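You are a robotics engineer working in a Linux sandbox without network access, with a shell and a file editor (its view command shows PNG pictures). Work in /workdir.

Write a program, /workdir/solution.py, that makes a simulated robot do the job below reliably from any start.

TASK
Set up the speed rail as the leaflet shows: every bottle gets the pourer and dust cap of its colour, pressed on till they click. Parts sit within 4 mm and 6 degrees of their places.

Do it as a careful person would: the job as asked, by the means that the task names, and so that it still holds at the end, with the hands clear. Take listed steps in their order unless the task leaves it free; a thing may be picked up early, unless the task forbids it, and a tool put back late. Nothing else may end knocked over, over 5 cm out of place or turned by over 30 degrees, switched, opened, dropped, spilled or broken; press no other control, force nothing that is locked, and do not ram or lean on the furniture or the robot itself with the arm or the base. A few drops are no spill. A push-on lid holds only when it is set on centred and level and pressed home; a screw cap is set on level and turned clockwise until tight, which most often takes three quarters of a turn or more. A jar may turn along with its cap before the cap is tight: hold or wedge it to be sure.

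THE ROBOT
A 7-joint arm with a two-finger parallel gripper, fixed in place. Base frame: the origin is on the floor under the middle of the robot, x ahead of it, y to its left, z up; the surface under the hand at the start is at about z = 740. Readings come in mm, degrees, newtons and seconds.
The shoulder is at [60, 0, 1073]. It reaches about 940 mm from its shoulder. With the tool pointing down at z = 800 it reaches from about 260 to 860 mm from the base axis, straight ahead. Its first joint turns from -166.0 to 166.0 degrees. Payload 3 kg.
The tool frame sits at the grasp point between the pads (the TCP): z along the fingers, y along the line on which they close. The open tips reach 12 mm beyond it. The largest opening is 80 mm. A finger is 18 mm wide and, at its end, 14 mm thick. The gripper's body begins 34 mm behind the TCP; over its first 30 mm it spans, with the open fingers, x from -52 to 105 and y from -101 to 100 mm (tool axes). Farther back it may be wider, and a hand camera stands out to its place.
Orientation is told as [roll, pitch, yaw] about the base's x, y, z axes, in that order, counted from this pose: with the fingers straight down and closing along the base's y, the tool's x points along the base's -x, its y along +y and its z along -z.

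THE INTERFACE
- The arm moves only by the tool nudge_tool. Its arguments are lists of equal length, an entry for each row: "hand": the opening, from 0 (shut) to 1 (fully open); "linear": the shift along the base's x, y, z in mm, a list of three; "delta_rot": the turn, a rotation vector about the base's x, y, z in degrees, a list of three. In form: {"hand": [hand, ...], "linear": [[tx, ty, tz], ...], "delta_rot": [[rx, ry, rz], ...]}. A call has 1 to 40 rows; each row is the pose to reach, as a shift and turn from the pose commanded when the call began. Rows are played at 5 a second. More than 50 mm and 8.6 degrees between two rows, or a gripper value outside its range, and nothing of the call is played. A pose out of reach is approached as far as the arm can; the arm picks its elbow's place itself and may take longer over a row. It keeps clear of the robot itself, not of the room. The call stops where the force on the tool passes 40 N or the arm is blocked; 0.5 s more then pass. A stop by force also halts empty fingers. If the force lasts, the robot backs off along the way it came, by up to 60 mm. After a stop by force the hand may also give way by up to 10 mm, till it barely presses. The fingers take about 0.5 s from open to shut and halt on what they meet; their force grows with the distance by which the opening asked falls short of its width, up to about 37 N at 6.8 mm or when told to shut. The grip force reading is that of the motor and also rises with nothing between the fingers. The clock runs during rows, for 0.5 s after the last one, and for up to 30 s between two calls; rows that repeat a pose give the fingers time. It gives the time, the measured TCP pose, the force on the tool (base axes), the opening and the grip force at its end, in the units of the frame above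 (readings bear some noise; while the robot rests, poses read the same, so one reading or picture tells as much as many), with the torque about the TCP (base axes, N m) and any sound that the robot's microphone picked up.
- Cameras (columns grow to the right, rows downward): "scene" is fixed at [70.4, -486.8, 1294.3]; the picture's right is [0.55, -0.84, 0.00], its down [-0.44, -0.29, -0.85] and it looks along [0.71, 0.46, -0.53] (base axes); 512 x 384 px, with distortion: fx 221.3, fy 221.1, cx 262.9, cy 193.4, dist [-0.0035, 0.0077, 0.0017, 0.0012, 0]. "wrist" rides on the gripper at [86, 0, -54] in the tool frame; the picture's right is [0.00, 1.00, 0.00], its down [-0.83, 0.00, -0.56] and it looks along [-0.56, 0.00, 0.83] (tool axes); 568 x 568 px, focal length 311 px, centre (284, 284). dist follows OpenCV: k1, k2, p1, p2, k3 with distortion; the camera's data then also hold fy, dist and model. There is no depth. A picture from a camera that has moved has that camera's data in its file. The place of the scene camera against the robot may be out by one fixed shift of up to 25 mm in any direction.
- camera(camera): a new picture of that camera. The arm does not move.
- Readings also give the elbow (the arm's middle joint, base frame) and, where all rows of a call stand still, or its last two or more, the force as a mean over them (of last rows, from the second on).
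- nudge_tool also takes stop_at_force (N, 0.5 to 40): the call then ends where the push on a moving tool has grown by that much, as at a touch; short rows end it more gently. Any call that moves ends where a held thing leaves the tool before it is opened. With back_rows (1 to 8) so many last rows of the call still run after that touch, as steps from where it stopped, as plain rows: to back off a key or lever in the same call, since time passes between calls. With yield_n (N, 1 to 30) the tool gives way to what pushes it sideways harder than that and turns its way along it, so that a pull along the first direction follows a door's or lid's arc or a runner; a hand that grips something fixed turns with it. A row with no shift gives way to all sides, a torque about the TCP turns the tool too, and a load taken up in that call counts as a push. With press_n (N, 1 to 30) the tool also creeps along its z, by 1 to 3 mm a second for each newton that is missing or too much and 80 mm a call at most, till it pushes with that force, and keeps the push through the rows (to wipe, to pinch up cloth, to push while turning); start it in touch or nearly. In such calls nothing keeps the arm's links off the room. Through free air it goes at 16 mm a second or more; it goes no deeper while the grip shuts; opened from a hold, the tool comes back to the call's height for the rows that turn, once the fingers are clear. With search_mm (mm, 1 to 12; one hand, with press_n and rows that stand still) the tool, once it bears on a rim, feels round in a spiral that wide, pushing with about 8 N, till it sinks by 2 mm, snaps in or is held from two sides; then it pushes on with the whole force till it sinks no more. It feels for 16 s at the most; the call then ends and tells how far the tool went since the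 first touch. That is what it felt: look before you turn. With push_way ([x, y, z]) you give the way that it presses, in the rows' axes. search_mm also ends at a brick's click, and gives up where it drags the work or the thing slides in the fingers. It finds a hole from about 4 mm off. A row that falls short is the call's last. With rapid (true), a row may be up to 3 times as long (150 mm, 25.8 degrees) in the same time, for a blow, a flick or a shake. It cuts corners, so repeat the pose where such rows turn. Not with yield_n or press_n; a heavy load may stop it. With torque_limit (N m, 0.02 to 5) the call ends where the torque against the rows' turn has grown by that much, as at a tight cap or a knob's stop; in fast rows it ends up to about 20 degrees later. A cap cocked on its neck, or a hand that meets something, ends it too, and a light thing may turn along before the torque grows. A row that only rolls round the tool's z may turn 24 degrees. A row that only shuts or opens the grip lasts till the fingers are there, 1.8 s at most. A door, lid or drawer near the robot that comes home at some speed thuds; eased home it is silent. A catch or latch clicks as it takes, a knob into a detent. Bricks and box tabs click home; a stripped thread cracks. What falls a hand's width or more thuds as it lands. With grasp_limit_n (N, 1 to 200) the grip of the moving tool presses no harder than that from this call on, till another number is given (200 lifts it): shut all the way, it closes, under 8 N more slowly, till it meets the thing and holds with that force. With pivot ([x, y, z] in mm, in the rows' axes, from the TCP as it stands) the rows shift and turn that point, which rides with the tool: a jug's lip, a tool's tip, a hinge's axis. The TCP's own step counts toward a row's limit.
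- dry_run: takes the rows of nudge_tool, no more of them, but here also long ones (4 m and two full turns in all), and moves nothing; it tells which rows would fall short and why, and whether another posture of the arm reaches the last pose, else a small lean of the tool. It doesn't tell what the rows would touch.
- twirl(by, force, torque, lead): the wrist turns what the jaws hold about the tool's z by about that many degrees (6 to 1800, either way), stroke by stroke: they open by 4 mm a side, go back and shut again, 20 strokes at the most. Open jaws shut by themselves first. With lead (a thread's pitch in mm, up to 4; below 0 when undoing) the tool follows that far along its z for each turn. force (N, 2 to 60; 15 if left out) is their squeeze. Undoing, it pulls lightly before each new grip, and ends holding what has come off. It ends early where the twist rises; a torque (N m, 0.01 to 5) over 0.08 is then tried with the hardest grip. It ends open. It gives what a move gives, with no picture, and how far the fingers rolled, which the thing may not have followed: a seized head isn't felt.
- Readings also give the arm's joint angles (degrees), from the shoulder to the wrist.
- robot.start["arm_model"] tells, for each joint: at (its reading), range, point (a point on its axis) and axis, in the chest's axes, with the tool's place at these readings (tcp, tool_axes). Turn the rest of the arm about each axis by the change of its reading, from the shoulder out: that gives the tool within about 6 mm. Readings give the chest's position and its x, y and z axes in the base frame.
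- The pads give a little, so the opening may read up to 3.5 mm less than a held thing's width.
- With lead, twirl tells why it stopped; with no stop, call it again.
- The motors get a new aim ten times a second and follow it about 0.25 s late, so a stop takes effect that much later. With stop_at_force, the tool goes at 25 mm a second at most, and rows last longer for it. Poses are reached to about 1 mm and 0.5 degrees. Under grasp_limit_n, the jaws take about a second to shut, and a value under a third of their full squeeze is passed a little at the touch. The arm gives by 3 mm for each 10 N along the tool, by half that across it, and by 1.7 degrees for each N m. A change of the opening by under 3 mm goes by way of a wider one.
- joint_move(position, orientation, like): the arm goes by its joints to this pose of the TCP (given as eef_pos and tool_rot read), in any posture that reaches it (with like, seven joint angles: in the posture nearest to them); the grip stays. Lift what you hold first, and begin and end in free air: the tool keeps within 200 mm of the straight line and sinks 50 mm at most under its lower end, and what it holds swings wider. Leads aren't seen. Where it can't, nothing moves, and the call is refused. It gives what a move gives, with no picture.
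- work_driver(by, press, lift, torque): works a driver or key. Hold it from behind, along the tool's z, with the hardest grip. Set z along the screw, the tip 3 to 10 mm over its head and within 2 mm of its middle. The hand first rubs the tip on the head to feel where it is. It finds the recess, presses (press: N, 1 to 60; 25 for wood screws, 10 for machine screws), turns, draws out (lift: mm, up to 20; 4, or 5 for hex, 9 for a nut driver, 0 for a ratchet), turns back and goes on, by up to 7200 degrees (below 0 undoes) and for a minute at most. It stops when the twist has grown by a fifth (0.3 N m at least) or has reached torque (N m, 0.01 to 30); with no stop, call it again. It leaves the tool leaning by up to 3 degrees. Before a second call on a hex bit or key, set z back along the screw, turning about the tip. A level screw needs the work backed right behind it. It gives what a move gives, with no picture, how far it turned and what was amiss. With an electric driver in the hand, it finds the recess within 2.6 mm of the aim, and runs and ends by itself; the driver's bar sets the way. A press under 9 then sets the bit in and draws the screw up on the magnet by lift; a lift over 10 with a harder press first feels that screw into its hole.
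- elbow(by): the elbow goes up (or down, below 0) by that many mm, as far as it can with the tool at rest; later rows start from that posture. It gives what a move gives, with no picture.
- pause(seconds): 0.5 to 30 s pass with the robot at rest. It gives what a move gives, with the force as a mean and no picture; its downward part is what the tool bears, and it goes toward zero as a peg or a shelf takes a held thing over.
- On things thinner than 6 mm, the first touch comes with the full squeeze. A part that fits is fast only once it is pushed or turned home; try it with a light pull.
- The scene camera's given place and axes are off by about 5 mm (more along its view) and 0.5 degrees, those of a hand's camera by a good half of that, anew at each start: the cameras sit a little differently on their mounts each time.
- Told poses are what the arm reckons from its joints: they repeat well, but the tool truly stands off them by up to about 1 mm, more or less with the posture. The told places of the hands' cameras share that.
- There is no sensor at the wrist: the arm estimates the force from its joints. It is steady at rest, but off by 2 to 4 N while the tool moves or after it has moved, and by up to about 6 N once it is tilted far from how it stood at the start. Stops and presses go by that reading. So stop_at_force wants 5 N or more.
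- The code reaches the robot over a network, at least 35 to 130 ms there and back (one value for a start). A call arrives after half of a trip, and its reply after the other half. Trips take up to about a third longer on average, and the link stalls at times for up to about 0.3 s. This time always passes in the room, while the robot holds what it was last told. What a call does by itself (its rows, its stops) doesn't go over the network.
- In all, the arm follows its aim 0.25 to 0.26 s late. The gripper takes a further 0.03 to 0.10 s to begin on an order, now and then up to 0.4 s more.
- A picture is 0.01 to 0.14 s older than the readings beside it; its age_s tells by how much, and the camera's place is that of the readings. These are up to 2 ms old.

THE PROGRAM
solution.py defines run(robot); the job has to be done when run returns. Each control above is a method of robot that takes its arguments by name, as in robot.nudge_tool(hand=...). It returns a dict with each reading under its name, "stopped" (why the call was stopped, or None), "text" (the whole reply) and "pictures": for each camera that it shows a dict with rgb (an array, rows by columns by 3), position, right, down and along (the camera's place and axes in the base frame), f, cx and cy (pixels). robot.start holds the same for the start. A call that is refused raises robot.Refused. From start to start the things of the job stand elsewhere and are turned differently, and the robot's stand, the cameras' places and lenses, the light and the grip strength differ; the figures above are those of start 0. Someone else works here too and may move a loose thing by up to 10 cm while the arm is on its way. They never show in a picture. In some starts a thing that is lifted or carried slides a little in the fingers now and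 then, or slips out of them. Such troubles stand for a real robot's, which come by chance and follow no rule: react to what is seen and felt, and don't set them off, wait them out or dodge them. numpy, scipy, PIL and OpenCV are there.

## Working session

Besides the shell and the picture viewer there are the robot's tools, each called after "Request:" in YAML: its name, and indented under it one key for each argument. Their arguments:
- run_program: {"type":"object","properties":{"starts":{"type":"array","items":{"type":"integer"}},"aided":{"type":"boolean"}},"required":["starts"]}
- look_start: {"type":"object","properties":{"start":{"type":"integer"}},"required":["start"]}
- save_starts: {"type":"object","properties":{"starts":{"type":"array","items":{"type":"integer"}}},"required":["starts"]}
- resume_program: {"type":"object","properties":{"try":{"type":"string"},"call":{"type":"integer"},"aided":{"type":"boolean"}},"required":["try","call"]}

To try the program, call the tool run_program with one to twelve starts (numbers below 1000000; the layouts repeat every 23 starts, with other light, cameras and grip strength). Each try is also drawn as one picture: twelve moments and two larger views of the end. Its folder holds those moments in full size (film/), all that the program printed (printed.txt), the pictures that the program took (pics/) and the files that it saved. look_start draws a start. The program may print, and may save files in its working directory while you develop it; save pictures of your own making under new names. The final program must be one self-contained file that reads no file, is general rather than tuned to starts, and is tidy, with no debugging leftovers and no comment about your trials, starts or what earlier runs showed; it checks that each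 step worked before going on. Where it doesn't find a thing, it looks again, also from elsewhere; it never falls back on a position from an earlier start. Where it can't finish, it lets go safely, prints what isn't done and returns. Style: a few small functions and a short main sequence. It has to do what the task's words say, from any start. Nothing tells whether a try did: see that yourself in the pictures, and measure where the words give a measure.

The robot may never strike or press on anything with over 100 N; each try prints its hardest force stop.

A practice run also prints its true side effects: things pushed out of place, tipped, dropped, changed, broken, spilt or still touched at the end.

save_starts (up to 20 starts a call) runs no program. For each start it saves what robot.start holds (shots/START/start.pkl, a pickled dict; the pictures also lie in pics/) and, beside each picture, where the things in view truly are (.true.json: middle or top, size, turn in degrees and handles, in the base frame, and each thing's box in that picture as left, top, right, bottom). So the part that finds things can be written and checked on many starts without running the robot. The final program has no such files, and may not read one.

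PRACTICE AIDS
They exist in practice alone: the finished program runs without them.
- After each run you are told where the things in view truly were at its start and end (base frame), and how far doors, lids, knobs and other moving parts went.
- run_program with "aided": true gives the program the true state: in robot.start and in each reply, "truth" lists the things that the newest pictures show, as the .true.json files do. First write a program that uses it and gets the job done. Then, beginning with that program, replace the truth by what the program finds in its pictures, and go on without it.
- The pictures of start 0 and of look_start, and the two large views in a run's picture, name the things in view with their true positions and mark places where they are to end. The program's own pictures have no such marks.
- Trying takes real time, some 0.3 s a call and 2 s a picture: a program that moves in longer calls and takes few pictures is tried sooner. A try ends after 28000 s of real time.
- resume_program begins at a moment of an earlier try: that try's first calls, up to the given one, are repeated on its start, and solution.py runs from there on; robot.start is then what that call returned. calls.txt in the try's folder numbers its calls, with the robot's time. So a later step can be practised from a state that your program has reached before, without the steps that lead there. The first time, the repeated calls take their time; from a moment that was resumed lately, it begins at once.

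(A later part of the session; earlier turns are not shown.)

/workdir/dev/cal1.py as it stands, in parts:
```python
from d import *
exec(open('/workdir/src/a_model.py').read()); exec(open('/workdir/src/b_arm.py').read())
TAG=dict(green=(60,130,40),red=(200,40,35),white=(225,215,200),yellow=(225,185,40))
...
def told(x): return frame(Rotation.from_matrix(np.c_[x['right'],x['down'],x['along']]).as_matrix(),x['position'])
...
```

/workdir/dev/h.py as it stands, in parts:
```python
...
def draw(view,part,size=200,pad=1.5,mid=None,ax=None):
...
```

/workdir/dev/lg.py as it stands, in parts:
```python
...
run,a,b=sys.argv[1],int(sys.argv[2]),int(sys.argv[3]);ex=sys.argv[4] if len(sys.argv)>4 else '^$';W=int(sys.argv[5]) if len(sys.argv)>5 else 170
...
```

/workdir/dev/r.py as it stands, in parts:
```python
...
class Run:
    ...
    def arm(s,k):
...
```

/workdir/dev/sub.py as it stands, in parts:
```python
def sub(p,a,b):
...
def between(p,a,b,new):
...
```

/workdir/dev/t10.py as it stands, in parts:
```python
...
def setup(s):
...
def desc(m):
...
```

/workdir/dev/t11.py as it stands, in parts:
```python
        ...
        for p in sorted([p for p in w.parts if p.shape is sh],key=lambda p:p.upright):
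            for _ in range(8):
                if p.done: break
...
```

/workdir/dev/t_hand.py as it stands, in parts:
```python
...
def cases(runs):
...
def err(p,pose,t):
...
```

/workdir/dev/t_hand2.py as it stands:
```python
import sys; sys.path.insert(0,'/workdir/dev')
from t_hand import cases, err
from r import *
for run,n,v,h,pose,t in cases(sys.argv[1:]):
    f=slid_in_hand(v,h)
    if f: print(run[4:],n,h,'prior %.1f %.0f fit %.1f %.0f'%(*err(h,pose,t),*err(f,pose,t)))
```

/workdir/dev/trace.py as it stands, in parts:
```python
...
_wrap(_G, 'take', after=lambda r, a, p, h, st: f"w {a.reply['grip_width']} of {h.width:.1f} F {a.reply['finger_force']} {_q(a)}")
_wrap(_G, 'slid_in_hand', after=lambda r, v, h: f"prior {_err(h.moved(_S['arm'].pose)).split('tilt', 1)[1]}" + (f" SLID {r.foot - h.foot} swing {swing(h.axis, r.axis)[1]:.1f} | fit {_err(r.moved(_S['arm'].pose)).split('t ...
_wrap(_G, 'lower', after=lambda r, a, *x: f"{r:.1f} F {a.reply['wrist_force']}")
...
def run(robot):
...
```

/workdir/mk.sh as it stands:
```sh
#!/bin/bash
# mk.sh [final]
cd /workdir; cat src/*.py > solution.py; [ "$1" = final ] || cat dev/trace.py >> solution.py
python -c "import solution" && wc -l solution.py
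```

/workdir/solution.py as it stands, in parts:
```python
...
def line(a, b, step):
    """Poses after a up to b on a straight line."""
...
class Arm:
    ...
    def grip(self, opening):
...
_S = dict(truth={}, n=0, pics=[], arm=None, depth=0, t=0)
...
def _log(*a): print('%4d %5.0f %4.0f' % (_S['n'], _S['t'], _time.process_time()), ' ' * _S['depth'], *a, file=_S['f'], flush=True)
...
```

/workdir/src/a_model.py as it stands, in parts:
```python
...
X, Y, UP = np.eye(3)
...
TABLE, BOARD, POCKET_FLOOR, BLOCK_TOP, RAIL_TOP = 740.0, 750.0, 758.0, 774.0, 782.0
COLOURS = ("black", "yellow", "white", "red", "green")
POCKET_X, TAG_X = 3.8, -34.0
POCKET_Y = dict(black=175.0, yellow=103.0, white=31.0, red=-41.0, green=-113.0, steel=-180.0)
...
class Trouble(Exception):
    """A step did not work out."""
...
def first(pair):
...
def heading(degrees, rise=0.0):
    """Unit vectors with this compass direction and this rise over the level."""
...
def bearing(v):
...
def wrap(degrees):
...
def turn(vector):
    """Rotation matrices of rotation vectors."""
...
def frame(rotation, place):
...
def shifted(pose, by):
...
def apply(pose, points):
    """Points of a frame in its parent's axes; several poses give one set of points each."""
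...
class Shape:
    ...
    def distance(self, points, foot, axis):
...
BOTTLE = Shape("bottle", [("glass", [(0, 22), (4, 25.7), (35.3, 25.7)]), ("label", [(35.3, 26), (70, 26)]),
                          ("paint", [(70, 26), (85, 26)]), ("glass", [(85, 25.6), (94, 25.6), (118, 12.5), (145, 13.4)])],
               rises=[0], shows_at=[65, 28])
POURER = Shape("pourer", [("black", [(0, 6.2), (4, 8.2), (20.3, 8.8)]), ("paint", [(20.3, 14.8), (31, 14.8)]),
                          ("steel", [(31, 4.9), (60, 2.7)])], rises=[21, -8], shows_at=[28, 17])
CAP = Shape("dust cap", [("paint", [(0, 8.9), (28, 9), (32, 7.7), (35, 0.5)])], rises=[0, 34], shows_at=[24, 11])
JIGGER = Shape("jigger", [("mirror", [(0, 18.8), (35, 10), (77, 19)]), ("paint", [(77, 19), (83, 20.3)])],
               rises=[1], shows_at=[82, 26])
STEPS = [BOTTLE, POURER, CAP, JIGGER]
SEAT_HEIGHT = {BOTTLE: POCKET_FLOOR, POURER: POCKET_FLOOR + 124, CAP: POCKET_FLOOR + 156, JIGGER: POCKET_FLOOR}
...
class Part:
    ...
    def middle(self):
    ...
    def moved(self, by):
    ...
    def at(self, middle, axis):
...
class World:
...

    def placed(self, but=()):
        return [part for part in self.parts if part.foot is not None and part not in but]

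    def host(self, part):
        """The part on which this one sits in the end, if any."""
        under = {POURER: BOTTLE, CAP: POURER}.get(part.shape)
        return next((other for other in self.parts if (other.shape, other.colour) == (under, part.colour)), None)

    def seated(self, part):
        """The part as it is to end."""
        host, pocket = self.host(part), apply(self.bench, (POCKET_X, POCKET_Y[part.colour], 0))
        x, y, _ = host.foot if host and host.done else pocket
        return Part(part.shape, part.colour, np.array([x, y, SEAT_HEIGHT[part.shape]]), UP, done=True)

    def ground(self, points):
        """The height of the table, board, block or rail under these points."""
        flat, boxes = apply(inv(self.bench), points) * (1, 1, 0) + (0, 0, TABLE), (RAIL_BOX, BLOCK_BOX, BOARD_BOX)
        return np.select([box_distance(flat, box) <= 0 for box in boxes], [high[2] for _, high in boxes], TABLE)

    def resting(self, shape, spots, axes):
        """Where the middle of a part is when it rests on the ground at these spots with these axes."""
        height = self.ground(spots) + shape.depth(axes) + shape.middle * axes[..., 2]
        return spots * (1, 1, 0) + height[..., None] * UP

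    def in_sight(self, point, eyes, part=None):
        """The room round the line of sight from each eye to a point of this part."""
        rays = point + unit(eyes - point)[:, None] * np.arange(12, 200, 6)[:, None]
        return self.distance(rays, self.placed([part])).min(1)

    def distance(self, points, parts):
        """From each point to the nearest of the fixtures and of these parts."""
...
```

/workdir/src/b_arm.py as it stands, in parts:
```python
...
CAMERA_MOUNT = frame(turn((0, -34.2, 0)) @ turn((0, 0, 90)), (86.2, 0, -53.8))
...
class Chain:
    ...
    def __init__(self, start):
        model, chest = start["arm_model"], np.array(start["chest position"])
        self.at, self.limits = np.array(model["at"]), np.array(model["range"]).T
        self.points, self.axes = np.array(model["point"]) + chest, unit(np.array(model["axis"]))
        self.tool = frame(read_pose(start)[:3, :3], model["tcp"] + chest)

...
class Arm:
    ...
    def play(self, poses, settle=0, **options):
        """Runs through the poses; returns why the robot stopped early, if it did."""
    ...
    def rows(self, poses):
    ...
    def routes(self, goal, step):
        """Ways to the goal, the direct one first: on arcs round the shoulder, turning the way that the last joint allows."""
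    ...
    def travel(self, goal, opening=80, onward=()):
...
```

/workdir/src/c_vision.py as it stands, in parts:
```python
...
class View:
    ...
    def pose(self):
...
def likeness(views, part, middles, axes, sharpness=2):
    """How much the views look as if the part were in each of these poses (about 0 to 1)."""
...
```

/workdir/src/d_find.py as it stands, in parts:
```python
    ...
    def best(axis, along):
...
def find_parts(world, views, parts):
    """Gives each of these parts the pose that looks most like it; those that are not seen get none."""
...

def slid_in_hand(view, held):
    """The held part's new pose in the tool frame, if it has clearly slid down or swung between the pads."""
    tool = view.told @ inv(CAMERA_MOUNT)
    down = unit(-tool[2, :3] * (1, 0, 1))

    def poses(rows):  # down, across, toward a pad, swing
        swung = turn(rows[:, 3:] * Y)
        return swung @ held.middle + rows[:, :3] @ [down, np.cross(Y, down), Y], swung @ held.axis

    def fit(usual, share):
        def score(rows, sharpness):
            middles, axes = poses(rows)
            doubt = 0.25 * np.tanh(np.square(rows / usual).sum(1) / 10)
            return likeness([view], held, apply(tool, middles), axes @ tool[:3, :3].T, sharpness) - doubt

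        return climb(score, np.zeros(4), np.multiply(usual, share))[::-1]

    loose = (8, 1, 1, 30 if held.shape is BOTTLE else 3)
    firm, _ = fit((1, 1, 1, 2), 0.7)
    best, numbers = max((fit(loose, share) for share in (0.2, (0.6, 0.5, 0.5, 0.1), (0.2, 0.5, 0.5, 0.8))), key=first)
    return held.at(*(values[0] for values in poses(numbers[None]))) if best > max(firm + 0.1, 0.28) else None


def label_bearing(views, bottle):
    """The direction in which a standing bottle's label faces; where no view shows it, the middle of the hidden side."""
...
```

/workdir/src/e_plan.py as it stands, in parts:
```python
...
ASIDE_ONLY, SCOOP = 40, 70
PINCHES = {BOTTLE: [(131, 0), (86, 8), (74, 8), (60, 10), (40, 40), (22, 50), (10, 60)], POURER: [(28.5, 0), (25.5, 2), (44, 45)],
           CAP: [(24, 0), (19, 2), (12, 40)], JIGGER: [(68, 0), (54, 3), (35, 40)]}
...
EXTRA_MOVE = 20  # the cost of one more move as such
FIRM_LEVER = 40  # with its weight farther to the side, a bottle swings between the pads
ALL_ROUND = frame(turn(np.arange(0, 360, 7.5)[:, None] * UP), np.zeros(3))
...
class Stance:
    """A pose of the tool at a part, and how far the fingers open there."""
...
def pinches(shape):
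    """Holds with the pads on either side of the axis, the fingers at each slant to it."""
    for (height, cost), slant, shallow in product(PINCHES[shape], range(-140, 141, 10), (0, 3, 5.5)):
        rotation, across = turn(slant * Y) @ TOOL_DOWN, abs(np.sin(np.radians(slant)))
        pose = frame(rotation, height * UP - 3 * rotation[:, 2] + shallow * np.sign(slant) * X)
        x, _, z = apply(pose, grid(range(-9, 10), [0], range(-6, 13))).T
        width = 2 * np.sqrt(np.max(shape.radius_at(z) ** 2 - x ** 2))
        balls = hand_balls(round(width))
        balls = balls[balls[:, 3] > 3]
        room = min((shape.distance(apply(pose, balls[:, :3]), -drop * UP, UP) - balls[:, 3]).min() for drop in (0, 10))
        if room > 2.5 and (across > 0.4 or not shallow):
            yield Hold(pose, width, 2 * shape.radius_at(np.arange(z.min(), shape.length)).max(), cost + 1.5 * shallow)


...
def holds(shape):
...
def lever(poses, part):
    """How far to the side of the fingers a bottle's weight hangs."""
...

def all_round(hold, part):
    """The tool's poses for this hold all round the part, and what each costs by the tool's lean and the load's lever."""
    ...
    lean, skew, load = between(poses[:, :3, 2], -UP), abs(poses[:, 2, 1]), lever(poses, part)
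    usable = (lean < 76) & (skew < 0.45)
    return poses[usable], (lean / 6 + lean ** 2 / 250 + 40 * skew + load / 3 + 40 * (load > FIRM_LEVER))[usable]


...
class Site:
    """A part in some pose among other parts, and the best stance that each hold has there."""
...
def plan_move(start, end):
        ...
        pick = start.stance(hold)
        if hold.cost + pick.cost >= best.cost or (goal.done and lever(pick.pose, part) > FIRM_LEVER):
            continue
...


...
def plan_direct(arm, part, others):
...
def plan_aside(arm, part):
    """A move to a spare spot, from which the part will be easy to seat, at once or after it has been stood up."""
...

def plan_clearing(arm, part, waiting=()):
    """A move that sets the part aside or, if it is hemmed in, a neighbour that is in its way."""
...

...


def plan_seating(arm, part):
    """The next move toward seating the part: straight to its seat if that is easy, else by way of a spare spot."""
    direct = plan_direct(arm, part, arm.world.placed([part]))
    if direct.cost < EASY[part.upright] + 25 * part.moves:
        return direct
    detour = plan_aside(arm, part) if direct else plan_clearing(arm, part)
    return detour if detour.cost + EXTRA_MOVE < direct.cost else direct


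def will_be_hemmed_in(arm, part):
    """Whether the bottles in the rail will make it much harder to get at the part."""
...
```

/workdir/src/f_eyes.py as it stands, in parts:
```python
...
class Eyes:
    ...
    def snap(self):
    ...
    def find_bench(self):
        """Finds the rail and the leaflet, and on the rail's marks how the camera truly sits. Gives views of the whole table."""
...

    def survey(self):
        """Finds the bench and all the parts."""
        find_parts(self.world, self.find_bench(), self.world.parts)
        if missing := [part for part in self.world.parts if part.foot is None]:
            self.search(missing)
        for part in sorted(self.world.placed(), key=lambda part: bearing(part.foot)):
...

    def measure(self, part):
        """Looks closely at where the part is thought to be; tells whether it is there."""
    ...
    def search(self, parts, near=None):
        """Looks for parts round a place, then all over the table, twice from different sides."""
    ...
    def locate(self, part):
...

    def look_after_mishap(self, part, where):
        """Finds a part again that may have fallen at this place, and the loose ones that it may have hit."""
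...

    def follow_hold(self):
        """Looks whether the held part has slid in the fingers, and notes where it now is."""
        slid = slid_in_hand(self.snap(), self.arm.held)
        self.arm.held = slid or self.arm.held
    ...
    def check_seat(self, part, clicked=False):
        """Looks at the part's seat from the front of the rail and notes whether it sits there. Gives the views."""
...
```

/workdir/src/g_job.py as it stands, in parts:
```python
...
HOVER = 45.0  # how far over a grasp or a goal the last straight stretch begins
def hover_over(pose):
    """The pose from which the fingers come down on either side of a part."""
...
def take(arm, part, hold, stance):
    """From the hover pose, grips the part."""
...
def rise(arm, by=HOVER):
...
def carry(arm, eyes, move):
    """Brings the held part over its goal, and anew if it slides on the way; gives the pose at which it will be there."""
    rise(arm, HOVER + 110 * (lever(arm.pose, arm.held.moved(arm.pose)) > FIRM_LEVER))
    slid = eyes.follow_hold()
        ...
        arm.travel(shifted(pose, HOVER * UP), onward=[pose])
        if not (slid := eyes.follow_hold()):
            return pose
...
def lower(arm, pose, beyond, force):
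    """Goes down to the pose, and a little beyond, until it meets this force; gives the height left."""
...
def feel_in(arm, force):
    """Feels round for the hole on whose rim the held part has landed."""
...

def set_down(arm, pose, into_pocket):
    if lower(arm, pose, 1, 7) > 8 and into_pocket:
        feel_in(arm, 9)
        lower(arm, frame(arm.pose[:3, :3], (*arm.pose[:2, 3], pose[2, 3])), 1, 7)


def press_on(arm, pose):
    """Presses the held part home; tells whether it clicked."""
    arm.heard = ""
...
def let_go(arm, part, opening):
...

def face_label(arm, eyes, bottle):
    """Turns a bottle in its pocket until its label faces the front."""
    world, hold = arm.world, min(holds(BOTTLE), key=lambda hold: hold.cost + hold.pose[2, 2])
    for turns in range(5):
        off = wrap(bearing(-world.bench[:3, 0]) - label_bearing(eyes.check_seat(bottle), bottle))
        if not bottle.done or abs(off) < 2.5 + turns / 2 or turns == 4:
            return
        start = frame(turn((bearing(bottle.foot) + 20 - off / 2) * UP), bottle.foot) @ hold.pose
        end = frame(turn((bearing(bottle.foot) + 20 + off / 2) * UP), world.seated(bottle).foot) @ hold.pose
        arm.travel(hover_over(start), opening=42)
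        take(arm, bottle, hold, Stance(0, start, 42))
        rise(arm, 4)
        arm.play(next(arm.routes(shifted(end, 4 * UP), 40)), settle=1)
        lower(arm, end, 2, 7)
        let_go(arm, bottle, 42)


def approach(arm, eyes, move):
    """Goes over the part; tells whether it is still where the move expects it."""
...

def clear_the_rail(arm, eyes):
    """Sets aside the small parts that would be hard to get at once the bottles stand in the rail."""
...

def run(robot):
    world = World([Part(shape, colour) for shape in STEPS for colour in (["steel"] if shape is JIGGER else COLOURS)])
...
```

View /tmp/a.png

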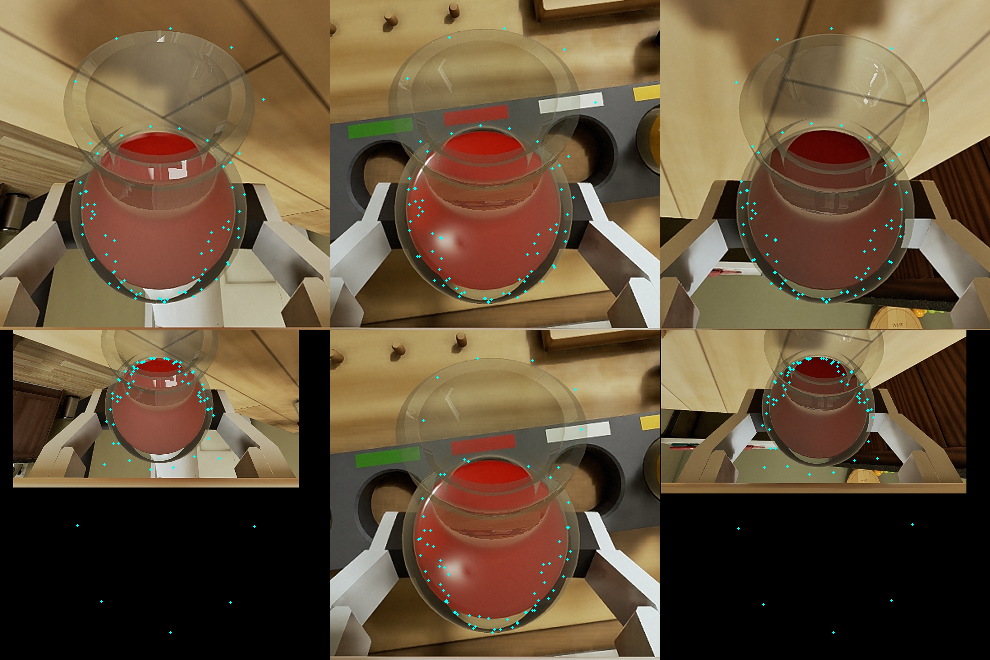

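```bash
cd /workdir/dev; cat > /tmp/e.py <<'E'
import sys; sys.path.insert(0,'/workdir/dev')
from sub import *
sub('src/d_find.py','''        swung = turn(rows[:, 3:] * Y)
        return swung @ held.middle + rows[:, :3] @ [down, np.cross(Y, down), Y], swung @ held.axis
''','''        swung = turn(rows[:, 3:] * Y)
        return swung @ held.middle + abs(rows[:, :1]) * down + rows[:, 1:3] @ [np.cross(Y, down), Y], swung @ held.axis
''')
sub('src/d_find.py','30 if held.shape is BOTTLE else 3)','30 if may_swing else 3)')
sub('src/d_find.py','def slid_in_hand(view, held):','def slid_in_hand(view, held, may_swing):')
sub('src/d_find.py','doubt = 0.25 * np.tanh(np.square(rows / usual).sum(1) / 10)','doubt = np.square(rows / usual).sum(1) / 40')
sub('src/f_eyes.py','slid_in_hand(self.snap(), self.arm.held)','slid_in_hand(self.snap(), self.arm.held, may_swing(self.arm))')
sub('src/e_plan.py','''def all_round(hold''','''def may_swing(arm):
    return lever(arm.pose, arm.held.moved(arm.pose)) > FIRM_LEVER


def all_round(hold''')
sub('src/g_job.py','110 * (lever(arm.pose, arm.held.moved(arm.pose)) > FIRM_LEVER))','110 * may_swing(arm))')
between('src/e_plan.py','PINCHES = {','EASY = ','''PINCHES = {BOTTLE: [(131, 0), (86, 40), (74, 40), (60, 40), (40, 55), (22, 65), (10, 75)],
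           POURER: [(28.5, 0), (25.5, 2), (44, 45), (9, 60)],
           CAP: [(24, 0), (19, 2), (12, 40), (5, 55)],
           JIGGER: [(68, 0), (54, 3), (35, 40), (77, 40), (10, 50)]}
''')
sub('src/e_plan.py','''        if hold.cost + pick.cost >= best.cost or (goal.done and lever(pick.pose, part) > FIRM_LEVER):''','''        if hold.cost + pick.cost >= best.cost or (goal.done and lever(pick.pose, part) > FIRM_LEVER):''')
sub('src/e_plan.py','40 * (load > FIRM_LEVER)','70 * (load > FIRM_LEVER)')
sub('src/b_arm.py','''        self.at, self.limits = np.array(model["at"]), np.array(model["range"]).T
''','''        self.at, self.limits = np.array(model["at"]), np.array(model["range"], float).T
        self.limits[:, 6] += (8, -8)  # the arm picks its own elbow, which shifts the last joint
''')
between('src/g_job.py','def set_down','def press_on','''def set_down(arm, pose, into_pocket):
    if lower(arm, pose, 1, 7) > 12 and into_pocket:
        feel_in(arm, 9)
        if lower(arm, frame(arm.pose[:3, :3], (*arm.pose[:2, 3], pose[2, 3])), 1, 7) > 12:
            raise Trouble(f"the {arm.held} does not go into its pocket")


''')
sub('src/g_job.py','for _ in range(8):','for _ in range(12):')
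sub('dev/trace.py',"'slid_in_hand', after=lambda r, v, h:","'slid_in_hand', after=lambda r, v, h, *a:")
sub('dev/t_hand2.py','slid_in_hand(v,h)','slid_in_hand(v,h,lever(pose,h.moved(pose))>FIRM_LEVER)')
sub('dev/t_hand2.py',"    if f: print(","    if not f and err(h,pose,t)[0]>4: print('MISSED',run[4:],n,h,'%.1f %.0f'%err(h,pose,t))\n    if f: print(")
E
python /tmp/e.py; ./par.sh t_hand2.py 009_start1 013_start1 $(cd ../runs; ls -d 015* 016_start1[246] 017*); timeout 400 ./par.sh t11.py 13 19 2 8 16 6 | cut -c1-150
```

```text
MISSED start1 321 black bottle 49.3 40
start8 722 red pourer prior 6.6 3 fit 3.0 0
start8 725 red pourer prior 6.8 2 fit 2.7 1
MISSED start13 289 red dust cap 12.5 4
MISSED start13 292 red dust cap 11.9 3
MISSED start13 341 black bottle 16.4 16
start13 503 red bottle prior 0.9 0 fit 4.1 4
MISSED start13 585 red bottle 4.3 4
start2 312 black bottle prior 5.0 2 fit 0.9 0
start2 315 black bottle prior 5.8 2 fit 1.9 0
start2 603 white bottle prior 4.6 1 fit 1.6 0
start2 606 white bottle prior 5.4 1 fit 2.0 0
start2 993 red dust cap prior 3.4 3 fit 2.5 0
start2 996 red dust cap prior 4.2 2 fit 3.3 1
start2 1152 steel jigger prior 3.1 1 fit 0.8 1
start1 749 yellow pourer prior 5.2 0 fit 1.2 0
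start1 752 yellow pourer prior 5.2 0 fit 1.4 1
start1 888 black dust cap prior 3.4 2 fit 5.0 2
start8 403 yellow bottle prior 6.0 2 fit 3.1 4
MISSED start8 406 yellow bottle 5.6 2
MISSED start8 478 yellow bottle 4.1 4
13
   stage red dust cap [ 148. -315.] L10 -> [-262.  -76.] L-14 h18 sl-80 off9.7 cost 106+63+25 lean 45 op 7 5s
   seat black bottle [ 143. -371.] L-0 -> [-327.  252.] L-85 h22 sl-110 off3.0 cost 70+39+32 lean 24 op 16 14s
   seat black bottle [-327.  252.] L-85 -> [-290. -300.] h74 sl60 off0.0 cost 40+28+28 lean 30 op 16 5s
   seat yellow bottle [-191.  286.] L180 -> [-320.   40.] h86 sl-60 off0.0 cost 40+33+36 lean 31 op 16 5s
   seat yellow bottle [-320.   40.] -> SEAT h131 sl20 off0.0 cost 0+14+7 lean 20 op 16 0s
   seat red bottle [ 97. 412.] L84 -> [-334.  257.] L36 h60 sl-100 off0.0 cost 40+31+9 lean 17 op 16 16s
   seat red bottle [-334.  257.] L36 -> [-320.   40.] h60 sl70 off0.0 cost 40+16+35 lean 20 op 16 5s
   seat red dust cap [-262.  -76.] L-14 -> SEAT h24 sl-50 off5.5 cost 8+32+26 lean 40 op 16 0s
   moves 26 80s
2
   stage red dust cap [-168. -258.] L178 -> [-253. -124.] L-63 h24 sl90 off5.5 cost 8+7+12 lean 3 op 16 5s
   seat black bottle [ 116. -393.] L-87 -> [-320.   60.] h60 sl70 off5.5 cost 48+48+38 lean 30 op 16 5s
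   seat white bottle [ 153. -281.] L2 -> [-251.  392.] L109 h40 sl-110 off5.5 cost 63+60+14 lean 29 op 8 13s
   seat white bottle [-251.  392.] L109 -> [-320.   60.] h86 sl-60 off0.0 cost 40+21+36 lean 30 op 16 4s
   seat green pourer [ 23. 256.] -> SEAT h28 sl10 off0.0 cost 0+16+4 lean 10 op 16 0s
   seat red dust cap [-253. -124.] L-63 -> SEAT h24 sl-50 off5.5 cost 8+25+27 lean 40 op 16 1s
   seat steel jigger [ 102. -123.] -> SEAT h68 sl10 off0.0 cost 0+14+8 lean 10 op 15 0s
   moves 22 32s
16
   seat white bottle [-194. -169.] L-176 -> [-320.  460.] h60 sl70 off0.0 cost 40+11+35 lean 20 op 16 3s
   seat red bottle [174. 271.] -> SEAT h131 sl-40 off0.0 cost 0+26+16 lean 40 op 16 1s
   seat black pourer [-193.  -38.] L161 -> SEAT h28 sl60 off0.0 cost 0+11+30 lean 11 op 16 1s
   seat black dust cap [-68.  -5.] -> SEAT h24 sl-30 off5.5 cost 8+32+10 lean 30 op 8 2s
   moves 19 11s
19
   CANNOT STAGE steel jigger
   stage black pourer [-164.   38.] L177 -> [-306. -212.] L-88 h23 sl-97 off3.7 cost 93+32+16 lean 10 op 15 6s
   seat black bottle [ -27. -415.] L-91 -> [-320. -440.] h60 sl70 off0.0 cost 40+35+36 lean 25 op 16 3s
   seat black pourer [-306. -212.] L-88 -> SEAT h28 sl-40 off0.0 cost 0+14+17 lean 29 op 16 0s
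   seat steel jigger [ 140. -273.] L-0 -> [-311. -201.] L30 h10 sl-110 off3.0 cost 54+22+12 lean 23 op 15 4s
   seat steel jigger [-311. -201.] L30 -> SEAT h68 sl-50 off0.0 cost 0+17+23 lean 39 op 15 0s
   moves 22 22s
8
   seat yellow bottle [ 27. 416.] L87 -> [-392.  419.] L1 h60 sl-100 off0.0 cost 40+26+7 lean 18 op 16 17s
   seat yellow bottle [-392.  419.] L1 -> [-305. -400.] h60 sl70 off0.0 cost 40+11+34 lean 20 op 16 3s
   seat red pourer [-286.   88.] L24 -> SEAT h28 sl-40 off0.0 cost 0+12+18 lean 29 op 16 0s
   seat steel jigger [ 83. -65.] -> SEAT h68 sl-10 off0.0 cost 0+22+8 lean 10 op 15 0s
   moves 20 29s
6
   seat black bottle [-181. -324.] L180 -> [-320.   80.] h60 sl70 off0.0 cost 40+11+36 lean 20 op 16 3s
   seat yellow dust cap [ 139. -303.] -> SEAT h24 sl30 off0.0 cost 0+32+12 lean 30 op 16 1s
   moves 19 18s
```

```bash
cd /workdir/dev; ./lg.py 017_start13 280 360 "search|find_parts" 150; cat > /tmp/t.py <<'E'
import sys; sys.path.insert(0,'/workdir/dev')
from t_hand import cases, err
from r import *
ims=[]
for run,n,v,h,pose,t in cases(['017_start13','009_start1']):
    if n in (289,341,321):
        tool=v.told@inv(CAMERA_MOUNT)
        L=lambda p:likeness([v],p,apply(tool,p.middle[None]),p.axis[None]@tool[:3,:3].T,1)[0]
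        print(n,lever(pose,h.moved(pose)),[round(L(h.moved(frame(turn(a*Y),0*Y))),2) for a in range(-50,51,5)]);ims+=[draw(v,h.moved(pose),330,1.6)]
cv2.imwrite('/tmp/a.png',np.hstack(ims)[...,::-1])
E
python /tmp/t.py
```

```text
281 measure = white bottle True 0.62 [-275.1 -19.4 740.] tilt 0.0 ERR [-0.5 -1. 0.5] tt 0 yaw -51.0
281 carry_out red dust cap -> [-316.9 -302.8 749.] tilt 90.0 h12 sl-102 off8.0 cost 99+54+10 lean 16 op 41
285 confirm = True 0.81 [-0.2 0.3 0.]
287 take = w 16.2 of 10.0 F 24.2 q [-28 72 8 55 -12 37 -167]
289 slid_in_hand = prior 88.1 ERR [-9.4 7.8 -2.4] tt 92 yaw -121.0
292 slid_in_hand = prior 90.0 ERR [10.1 6.3 -1.] tt 93 yaw 129.0
293 lower = -1.0 F [-0.8, -1.3, 0.2]
305 measure = red dust cap True 0.86 [-316.6 -315.5 747.6] tilt 88.0 ERR [-0.1 -0.2 -0.8] tt 90 yaw 130.0
305 carry_out green dust cap -> [-245. 140. 740.] tilt 0.0 h24 sl-0 off0.0 cost 0+1+5 lean 0 op 34
309 confirm = True 0.76 [-0.2 -0.3 0.]
311 take = w 17.6 of 18.0 F 23.8 q [4 47 -14 96 16 39 -10]
313 slid_in_hand = prior 0.0 ERR [-0.3 0.2 -0.5] tt 0 yaw 137.0
316 slid_in_hand = prior 0.0 ERR [-0.8 0.5 0.5] tt 0 yaw 160.0
317 lower = 0.1 F [-0.7, 0.3, -0.3]
329 measure = green dust cap True 0.94 [-245.2 138.8 740.1] tilt 0.1 ERR [-1. -0.8 -0.4] tt 0 yaw 160.0
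329 carry_out black bottle -> [-250.9 437.9 766.] tilt 90.0 h22 sl-110 off3.0 cost 54+47+21 lean 24 op 68
333 confirm = True 0.62 [0.3 -0.7 0.]
335 take = w 51.6 of 51.4 F 24.2 q [-24 77 -6 46 2 34 -28]
337 slid_in_hand = prior 91.0 ERR [0.9 0.3 -0.7] tt 91 yaw -83.0
341 slid_in_hand = prior 90.0 ERR [-3.4 0.3 16.] tt 106 yaw 102.0
342 lower = 18.9 F [1.4, -1.8, -3.0]
354 measure = black bottle True 0.70 [-247.4 428.6 765.7] tilt 90.6 ERR [-1.8 -0.9 0.] tt 91 yaw 77.0
354 carry_out black bottle -> SEAT h86 sl-60 off0.0 cost 8+24+35 lean 31 op 68
358 confirm = True 0.64 [0.2 0.6 0.]
360 take = w 51.7 of 52.0 F 24.2 q [58 30 4 129 -67 36 -40]

289 0.0 [np.float64(0.15), np.float64(0.15), np.float64(0.16), np.float64(0.15), np.float64(0.17), np.float64(0.17), np.float64(0.14), np.float64(0.11), np.float64(0.14), np.float64(0.16), np.float64(0.17), np.float64(0.13), np.float64(0.13), np.float64(0.14), np.float64(0.16), np.float64(0.16), np.float64(0.16), np.float64(0.17), np.float64(0.17), np.float64(0.19), np.float64(0.24)]
341 35.02606042997707 [np.float64(0.01), np.float64(0.02), np.float64(0.01), np.float64(0.02), np.float64(0.02), np.float64(0.03), np.float64(-0.02), np.float64(-0.02), np.float64(-0.06), np.float64(0.22), np.float64(0.26), np.float64(0.32), np.float64(0.15), np.float64(0.04), np.float64(0.07), np.float64(0.07), np.float64(0.09), np.float64(0.04), np.float64(0.11), np.float64(0.08), np.float64(0.19)]
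321 1.9283628290596286 [np.float64(0.33), np.float64(0.52), np.float64(0.37), np.float64(0.2), np.float64(0.14), np.float64(0.13), np.float64(0.13), np.float64(0.04), np.float64(0.06), np.float64(0.04), np.float64(0.02), np.float64(0.01), np.float64(0.01), np.float64(0.01), np.float64(0.02), np.float64(0.04), np.float64(0.06), np.float64(0.05), np.float64(0.03), np.float64(0.02), np.float64(0.0)]
```

View /tmp/a.png

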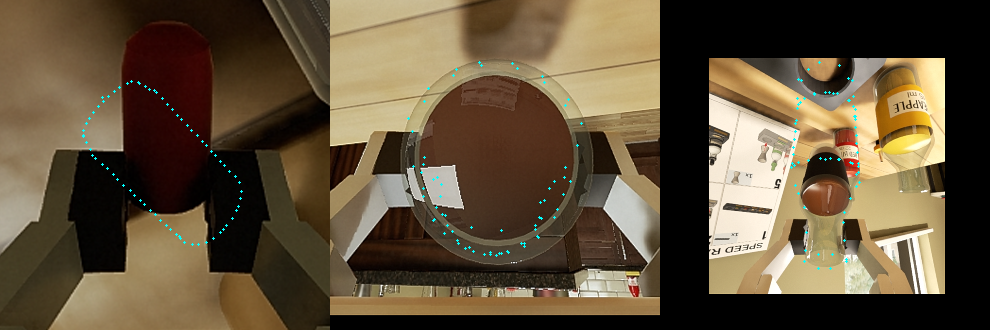

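```bash
cd /workdir/dev; cat > /tmp/e.py <<'E'
import sys; sys.path.insert(0,'/workdir/dev')
from sub import *
between('src/e_plan.py','def may_swing(arm)','def all_round(hold','')
sub('src/f_eyes.py','def follow_hold(self):','def follow_hold(self, may_swing):')
sub('src/f_eyes.py','may_swing(self.arm))','may_swing)')
sub('src/g_job.py','''    rise(arm, HOVER + 110 * may_swing(arm))
    slid = eyes.follow_hold()''','''    may_swing = lever(arm.pose, arm.held.moved(arm.pose)) > SWING_LEVER
    rise(arm, HOVER + 110 * may_swing)
    slid = eyes.follow_hold(may_swing)''')
sub('src/g_job.py','(slid := eyes.follow_hold())','(slid := eyes.follow_hold(may_swing))')
sub('src/e_plan.py','FIRM_LEVER = 40  # with its weight farther to the side, a bottle swings between the pads','CREEP_LEVER, SWING_LEVER = 33, 40  # with its weight farther to the side, a bottle creeps or swings between the pads')
sub('src/e_plan.py','(load > FIRM_LEVER)','(load > SWING_LEVER)')
sub('src/e_plan.py','(goal.done and lever(pick.pose, part) > FIRM_LEVER)','(goal.upright and lever(pick.pose, part) > CREEP_LEVER)')
sub('dev/t_hand2.py','lever(pose,h.moved(pose))>FIRM_LEVER','lever(pose,h.moved(pose))>SWING_LEVER')
between('src/a_model.py','    def placed(self','    def ground(self','''    def placed(self, but=()):
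        """The parts whose poses are known. What has been pressed on goes wherever its bottle goes."""
        parts = [self.riding(part) if part.done and self.host(part) else part for part in self.parts if part not in but]
        return [part for part in parts if part.foot is not None]

    def named(self, shape, colour):
        return next((part for part in self.parts if (part.shape, part.colour) == (shape, colour)), None)

    def host(self, part):
        """The part on which this one sits in the end, if any."""
        return self.named({POURER: BOTTLE, CAP: POURER}.get(part.shape), part.colour)

    def riders(self, part):
        """What has been pressed on to this part, and on to that."""
        on_it = [other for other in self.parts if other.done and self.host(other) is part]
        return on_it + [rider for other in on_it for rider in self.riders(other)]

    def riding(self, part):
        """A pourer or a cap as it sits on its bottle."""
        bottle = self.named(BOTTLE, part.colour)
        foot = None if bottle.foot is None else bottle.foot + (SEAT_HEIGHT[part.shape] - POCKET_FLOOR) * bottle.axis
        return Part(part.shape, part.colour, foot, bottle.axis, done=True)

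    def seated(self, part):
        """The part as it is to end."""
        bottle, pocket = self.named(BOTTLE, part.colour), apply(self.bench, (POCKET_X, POCKET_Y[part.colour], 0))
        x, y, _ = bottle.foot if self.host(part) and bottle.done else pocket
        return Part(part.shape, part.colour, np.array([x, y, SEAT_HEIGHT[part.shape]]), UP, done=True)

''')
between('src/e_plan.py','def plan_clearing','def plan_seating','''def plan_clearing(arm, part, movable, depth=2):
    """A move that sets the part aside or, if it is hemmed in, one of the movable parts that is in its way."""
    def free_without(*gone):
        return Site(arm, part, world.placed([part, *gone, *(rider for other in gone for rider in world.riders(other))])).in_reach

    world, movable = arm.world, [other for other in movable if other is not part]
    gaps = [(norm((part.skin - other.middle)[:, :2], axis=1).min(), other) for other in movable]
    near = [other for gap, other in sorted(gaps, key=lambda pair: (pair[1].done, pair[0])) if gap < 220]
    move = plan_aside(arm, part)
    if move or not depth or free_without() or not free_without(*near):
        return move
    for other in [other for other in near if free_without(other)] + near:
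        move = move or plan_clearing(arm, other, movable, depth - 1)
    return move


''')
sub('src/e_plan.py','''    direct = plan_direct(arm, part, arm.world.placed([part]))
''','''    others = arm.world.placed([part])
    direct = plan_direct(arm, part, others)
''')
sub('src/e_plan.py','else plan_clearing(arm, part)','else plan_clearing(arm, part, [other for other in others if not other.done])')
sub('src/e_plan.py','def will_be_hemmed_in','''def plan_turn(arm, bottle, by):
    """The hold, the first stance and the last pose for turning a bottle in its pocket; beside a pourer, only part of the way."""
    def turned(angle, place):
        return frame(turn(angle * UP), place) @ shifted(stance.pose, -bottle.foot)

    site, by = Site(arm, bottle, arm.world.placed([bottle])), np.clip(by, -40, 40) if arm.world.riders(bottle) else by
    hold = next((hold for hold in holds(BOTTLE) if hold.cost < ASIDE_ONLY and site.stance(hold).cost < np.inf), None)
    if hold is None:
        raise Trouble(f"there is no room to turn the {bottle}")
    stance, offset = site.stance(hold), abs(by) / 9  # the last joint has more room to the left
    start, end = turned(offset - by / 2, bottle.foot), turned(offset + by / 2, arm.world.seated(bottle).foot)
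    return hold, Stance(0, start, stance.opening), end


def will_be_hemmed_in''')
sub('src/e_plan.py','''the fingers at each slant to it."""
    for (height, cost), slant, shallow in product(PINCHES[shape], range(-140, 141, 10), (0, 3, 5.5)):''','''the fingers at each slant to it, the plainest first."""
    for (height, cost), slant, shallow in product(PINCHES[shape], sorted(range(-140, 141, 10), key=abs), (0, 3, 5.5)):''')
between('src/g_job.py','def face_label','def approach','''def face_label(arm, eyes, bottle):
    """Turns a bottle in its pocket until its label faces the front."""
    for _ in range(8):
        off = wrap(bearing(-arm.world.bench[:3, 0]) - label_bearing(eyes.check_seat(bottle), bottle))
        if not bottle.done or abs(off) < 3:
            return
        hold, start, end = plan_turn(arm, bottle, off)
        arm.travel(hover_over(start.pose), start.opening)
        take(arm, bottle, hold, start)
        rise(arm, 4)
        arm.play(next(arm.routes(shifted(end, 4 * UP), 40)), settle=1)
        lower(arm, end, 2, 7)
        let_go(arm, bottle, start.opening)
    eyes.check_seat(bottle)


''')
between('src/g_job.py','def clear_the_rail','def run(robot)','''def set_free(arm, eyes, part):
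    """Sets a small part aside if the bottles in the rail will be in its way; where they already are, they come out again."""
    world, moves = arm.world, part.moves
    for _ in range(8):
        if part.foot is None or part.moves > moves or not will_be_hemmed_in(arm, part):
            return
        if not (move := plan_clearing(arm, part, [other for other in world.placed() if not (other.done and world.host(other))])):
            return
        attempt(arm, eyes, move)


def seat(arm, eyes, part):
    """Brings a part to its place, in as many moves as that takes; tells whether it is there."""
    host = arm.world.host(part)
    for _ in range(10):
        if part.done or (host and not (host.done and arm.world.named(BOTTLE, part.colour).done)):
            break
        if part.foot is None:
            eyes.search([part])
        if part.foot is None or not (move := plan_seating(arm, part)):
            break
        attempt(arm, eyes, move)
    return part.done


def set_up_rail(arm, eyes):
    """Goes through the leaflet's steps in order. A step that is stuck starts a new round; only the last round passes over it."""
    parts = arm.world.parts
    eyes.survey()
    for rounds_left in (3, 2, 1, 0):
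        eyes.locate_all([part for part in parts if not part.done])
        for part in parts:
            if not part.done and part.shape is not BOTTLE:
                set_free(arm, eyes, part)
        for shape in STEPS:
            in_turn = sorted((part for part in parts if part.shape is shape), key=lambda part: part.foot is None or part.upright)
            if not all([seat(arm, eyes, part) for part in in_turn]) and rounds_left:
                break


''')
between('src/f_eyes.py','    def survey(self)','    def measure','''    def survey(self):
        """Finds the bench and, roughly, all the parts."""
        find_parts(self.world, self.find_bench(), self.world.parts)

''')
sub('src/f_eyes.py','''    def look_after_mishap''','''    def locate_all(self, parts):
        missing = [part for part in parts if part.foot is None]
        if missing:
            self.search(missing)
        for part in sorted((part for part in parts if part not in missing), key=lambda part: bearing(part.foot)):
            self.locate(part)

    def look_after_mishap''')
E
python /tmp/e.py; cat > t11.py <<'E'
from t10 import *
T=[time.time()]
def attempt(arm,eyes,m):
    w=arm.world;p=m.part;loc=lambda p:'%s%s'%(apply(inv(w.bench),p.foot).round()[:2],'' if p.upright else ' L%.0f'%wrap(bearing(p.axis)-bearing(w.bench[:3,0])))
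    if m.cost>SHOW[0]: print('  ',p,loc(p),'->','SEAT' if m.goal.done else loc(m.goal),desc((m.hold,m.pick,m.drop)),'%.0fs'%(time.time()-T[0]),flush=True)
    p.foot,p.axis,p.done=m.goal.foot,m.goal.axis,m.goal.done;p.moves+=1;T[0]=time.time()
SHOW=[60]
import h;h.attempt=attempt
class E:
    def __getattr__(s,k): return lambda *a:None
if __name__=='__main__':
  for s in map(int,sys.argv[1:]):
    w,arm=setup(s);T0=time.time();print(s);set_up_rail(arm,E())
    print('   moves',sum(p.moves for p in w.parts),'%.0fs'%(time.time()-T0),'LEFT',[str(p) for p in w.parts if not p.done])
E
cat > t12.py <<'E'
# a fallen part behind the seated bottles
from t11 import *
SHOW[0]=0
for k in map(int,sys.argv[1:]):
    rng=np.random.default_rng(k);s=int(rng.choice([0,2,4,6,14,17,16,20]));w,arm=setup(s)
    p=w.named([POURER,CAP][k%2],COLOURS[rng.integers(5)])
    for q in w.parts:
        if q is not p and STEPS.index(q.shape)<=STEPS.index(p.shape): g=w.seated(q);q.foot,q.axis,q.done=g.foot,g.axis,True
    while True:
        ax=heading(rng.uniform(0,360),p.shape.rises[0]);g=p.at(w.resting(p.shape,apply(w.bench,(rng.uniform(55,135),rng.uniform(-170,230),0)),ax),ax)
        if w.distance(g.skin+2*UP,w.placed([p])).min()>0: break
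    p.foot,p.axis=g.foot,g.axis;T0=time.time();print(k,s,p,apply(inv(w.bench),p.foot).round());set_up_rail(arm,E())
    print('   %.0fs'%(time.time()-T0),'LEFT',[str(p) for p in w.parts if not p.done])
E
time timeout 550 ./par.sh t12.py 0 1 2 3 5 4 | grep -v "cap.*SEAT\|jigger.*SEAT" | cut -c1-130
```

```text
0 16 red pourer [117. 219. 757.]
   steel jigger [87. 59.] -> [-290.   80.] h77 sl10 off0.0 cost 40+32+4 lean 10 op 15 2s
   black bottle [  4. 175.] -> [-290.  280.] h131 sl40 off0.0 cost 0+29+14 lean 40 op 16 17s
   red pourer [117. 219.] L-142 -> [-323.  392.] L85 h28 sl-57 off0.7 cost 89+24+6 lean 15 op 16 8s
   black bottle [-290.  280.] -> SEAT h131 sl40 off0.0 cost 0+26+17 lean 40 op 16 1s
   red pourer [-323.  392.] L85 -> SEAT h28 sl-40 off0.0 cost 0+13+23 lean 29 op 16 1s
   30s LEFT []
2 16 yellow pourer [ 109. -154.  757.]
   steel jigger [87. 59.] -> [-290.   80.] h77 sl10 off0.0 cost 40+25+4 lean 10 op 15 2s
   yellow dust cap [ -72. -163.] -> [-275.  220.] h24 sl-0 off0.0 cost 0+5+2 lean 0 op 16 17s
   black dust cap [-68.  -5.] -> [-320.  360.] h24 sl40 off5.5 cost 8+38+14 lean 40 op 16 17s
   white dust cap [-95. -41.] -> [-320.  -40.] h24 sl-0 off0.0 cost 0+4+3 lean 1 op 16 14s
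   green bottle [   4. -113.] -> [-320. -240.] h131 sl40 off0.0 cost 0+30+14 lean 40 op 16 13s
   red bottle [  4. -41.] -> [-320. -440.] h131 sl40 off0.0 cost 0+29+17 lean 40 op 16 10s
   yellow pourer [ 109. -154.] L63 -> [-285.  472.] L-25 h30 sl-75 off1.2 cost 96+45+12 lean 30 op 16 7s
   red bottle [-320. -440.] -> SEAT h131 sl40 off0.0 cost 0+29+18 lean 40 op 16 1s
   green bottle [-320. -240.] -> SEAT h131 sl40 off0.0 cost 0+26+18 lean 40 op 16 0s
   yellow pourer [-285.  472.] L-25 -> SEAT h28 sl-30 off0.0 cost 0+20+16 lean 39 op 16 1s
   83s LEFT []
5 17 green dust cap [ 90. -39. 759.]
   red bottle [  4. -41.] -> [-320.  320.] h131 sl40 off5.5 cost 8+48+16 lean 40 op 16 19s
   green bottle [   4. -113.] -> [-275. -120.] h131 sl40 off0.0 cost 0+28+14 lean 40 op 16 9s
   green dust cap [ 90. -39.] L-69 -> [-262.  136.] L15 h24 sl-80 off5.5 cost 8+64+7 lean 12 op 8 4s
   red bottle [-320.  320.] -> SEAT h131 sl50 off0.0 cost 0+28+22 lean 50 op 16 0s
   green bottle [-275. -120.] -> SEAT h131 sl40 off0.0 cost 0+26+17 lean 40 op 16 0s
   33s LEFT []
1 6 white dust cap [ 59. 225. 759.]
   black bottle [  4. 175.] -> [-275.  280.] h131 sl50 off0.0 cost 0+32+19 lean 50 op 16 12s
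   white dust cap [ 59. 225.] L-63 -> [-237.  125.] L119 h17 sl-93 off8.0 cost 96+30+12 lean 15 op 15 7s
   black bottle [-275.  280.] -> SEAT h131 sl50 off0.0 cost 0+28+22 lean 50 op 16 0s
   19s LEFT []
3 16 black dust cap [ 72.  25. 759.]
   yellow bottle [  4. 103.] -> [-290.  280.] h131 sl40 off5.5 cost 8+40+16 lean 40 op 16 16s
   steel jigger [87. 59.] -> [-290.   80.] h77 sl-10 off0.0 cost 40+37+6 lean 10 op 15 2s
   white bottle [ 4. 31.] -> [-320. -100.] h131 sl50 off0.0 cost 0+35+19 lean 50 op 16 12s
   black dust cap [72. 25.] L-11 -> [-336.  428.] L-25 h19 sl-100 off5.5 cost 10+60+14 lean 12 op 8 7s
   yellow bottle [-290.  280.] -> SEAT h131 sl40 off5.5 cost 8+26+21 lean 40 op 16 0s
   white bottle [-320. -100.] -> [-290.  260.] h131 sl50 off0.0 cost 0+28+19 lean 50 op 16 1s
   white bottle [-290.  260.] -> SEAT h131 sl40 off5.5 cost 8+27+38 lean 40 op 16 1s
   39s LEFT []
4 17 green pourer [ 157. -136.  747.]
   green bottle [   4. -113.] -> [-275.  220.] h131 sl-0 off0.0 cost 0+3+3 lean 0 op 16 15s
   green pourer [ 157. -136.] L-176 -> [-270.  -74.] L-70 h26 sl60 off5.5 cost 10+41+10 lean 11 op 16 5s
   green dust cap [ 111. -110.] -> [-245.   80.] h24 sl30 off5.5 cost 8+32+12 lean 30 op 16 2s
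   green bottle [-275.  220.] -> SEAT h131 sl-0 off0.0 cost 0+3+3 lean 0 op 16 0s
   green pourer [-270.  -74.] L-70 -> SEAT h28 sl-40 off0.0 cost 0+14+17 lean 29 op 16 0s
   23s LEFT []
real	2m26.059s
user	3m46.931s
sys	0m0.338s
```

```bash
cd /workdir; cat > dev/drill.py <<'E'


# ======== practice drill: lets go of two small parts near the rail to exercise the recovery
_carry = carry
def carry(arm, eyes, move):
    pose = _carry(arm, eyes, move)
    rng = _S.setdefault('rng', np.random.default_rng(int(abs(eyes.correction[0, 3]) * 1000)))
    todo = _S.setdefault('drill', dict(zip(('white pourer', 'red dust cap'), rng.permutation([0, 75]))))
    if move.goal.done and str(move.part) in todo:
        back = todo.pop(str(move.part))
        arm.play(line(arm.pose, shifted(arm.pose, back * arm.world.bench[:3, 0] + rng.uniform(-14, 14, 3) * (1, 1, 0)), 10))
        if back: arm.play(line(arm.pose, shifted(arm.pose, -40 * UP), 10))
        _log('DRILL', move.part, back); arm.held = None; arm.grip(50)
        raise Trouble('drill')
    return pose
E
./mk.sh; cat dev/drill.py >> solution.py; python -c "import solution"
```

```text
1576 solution.py
```

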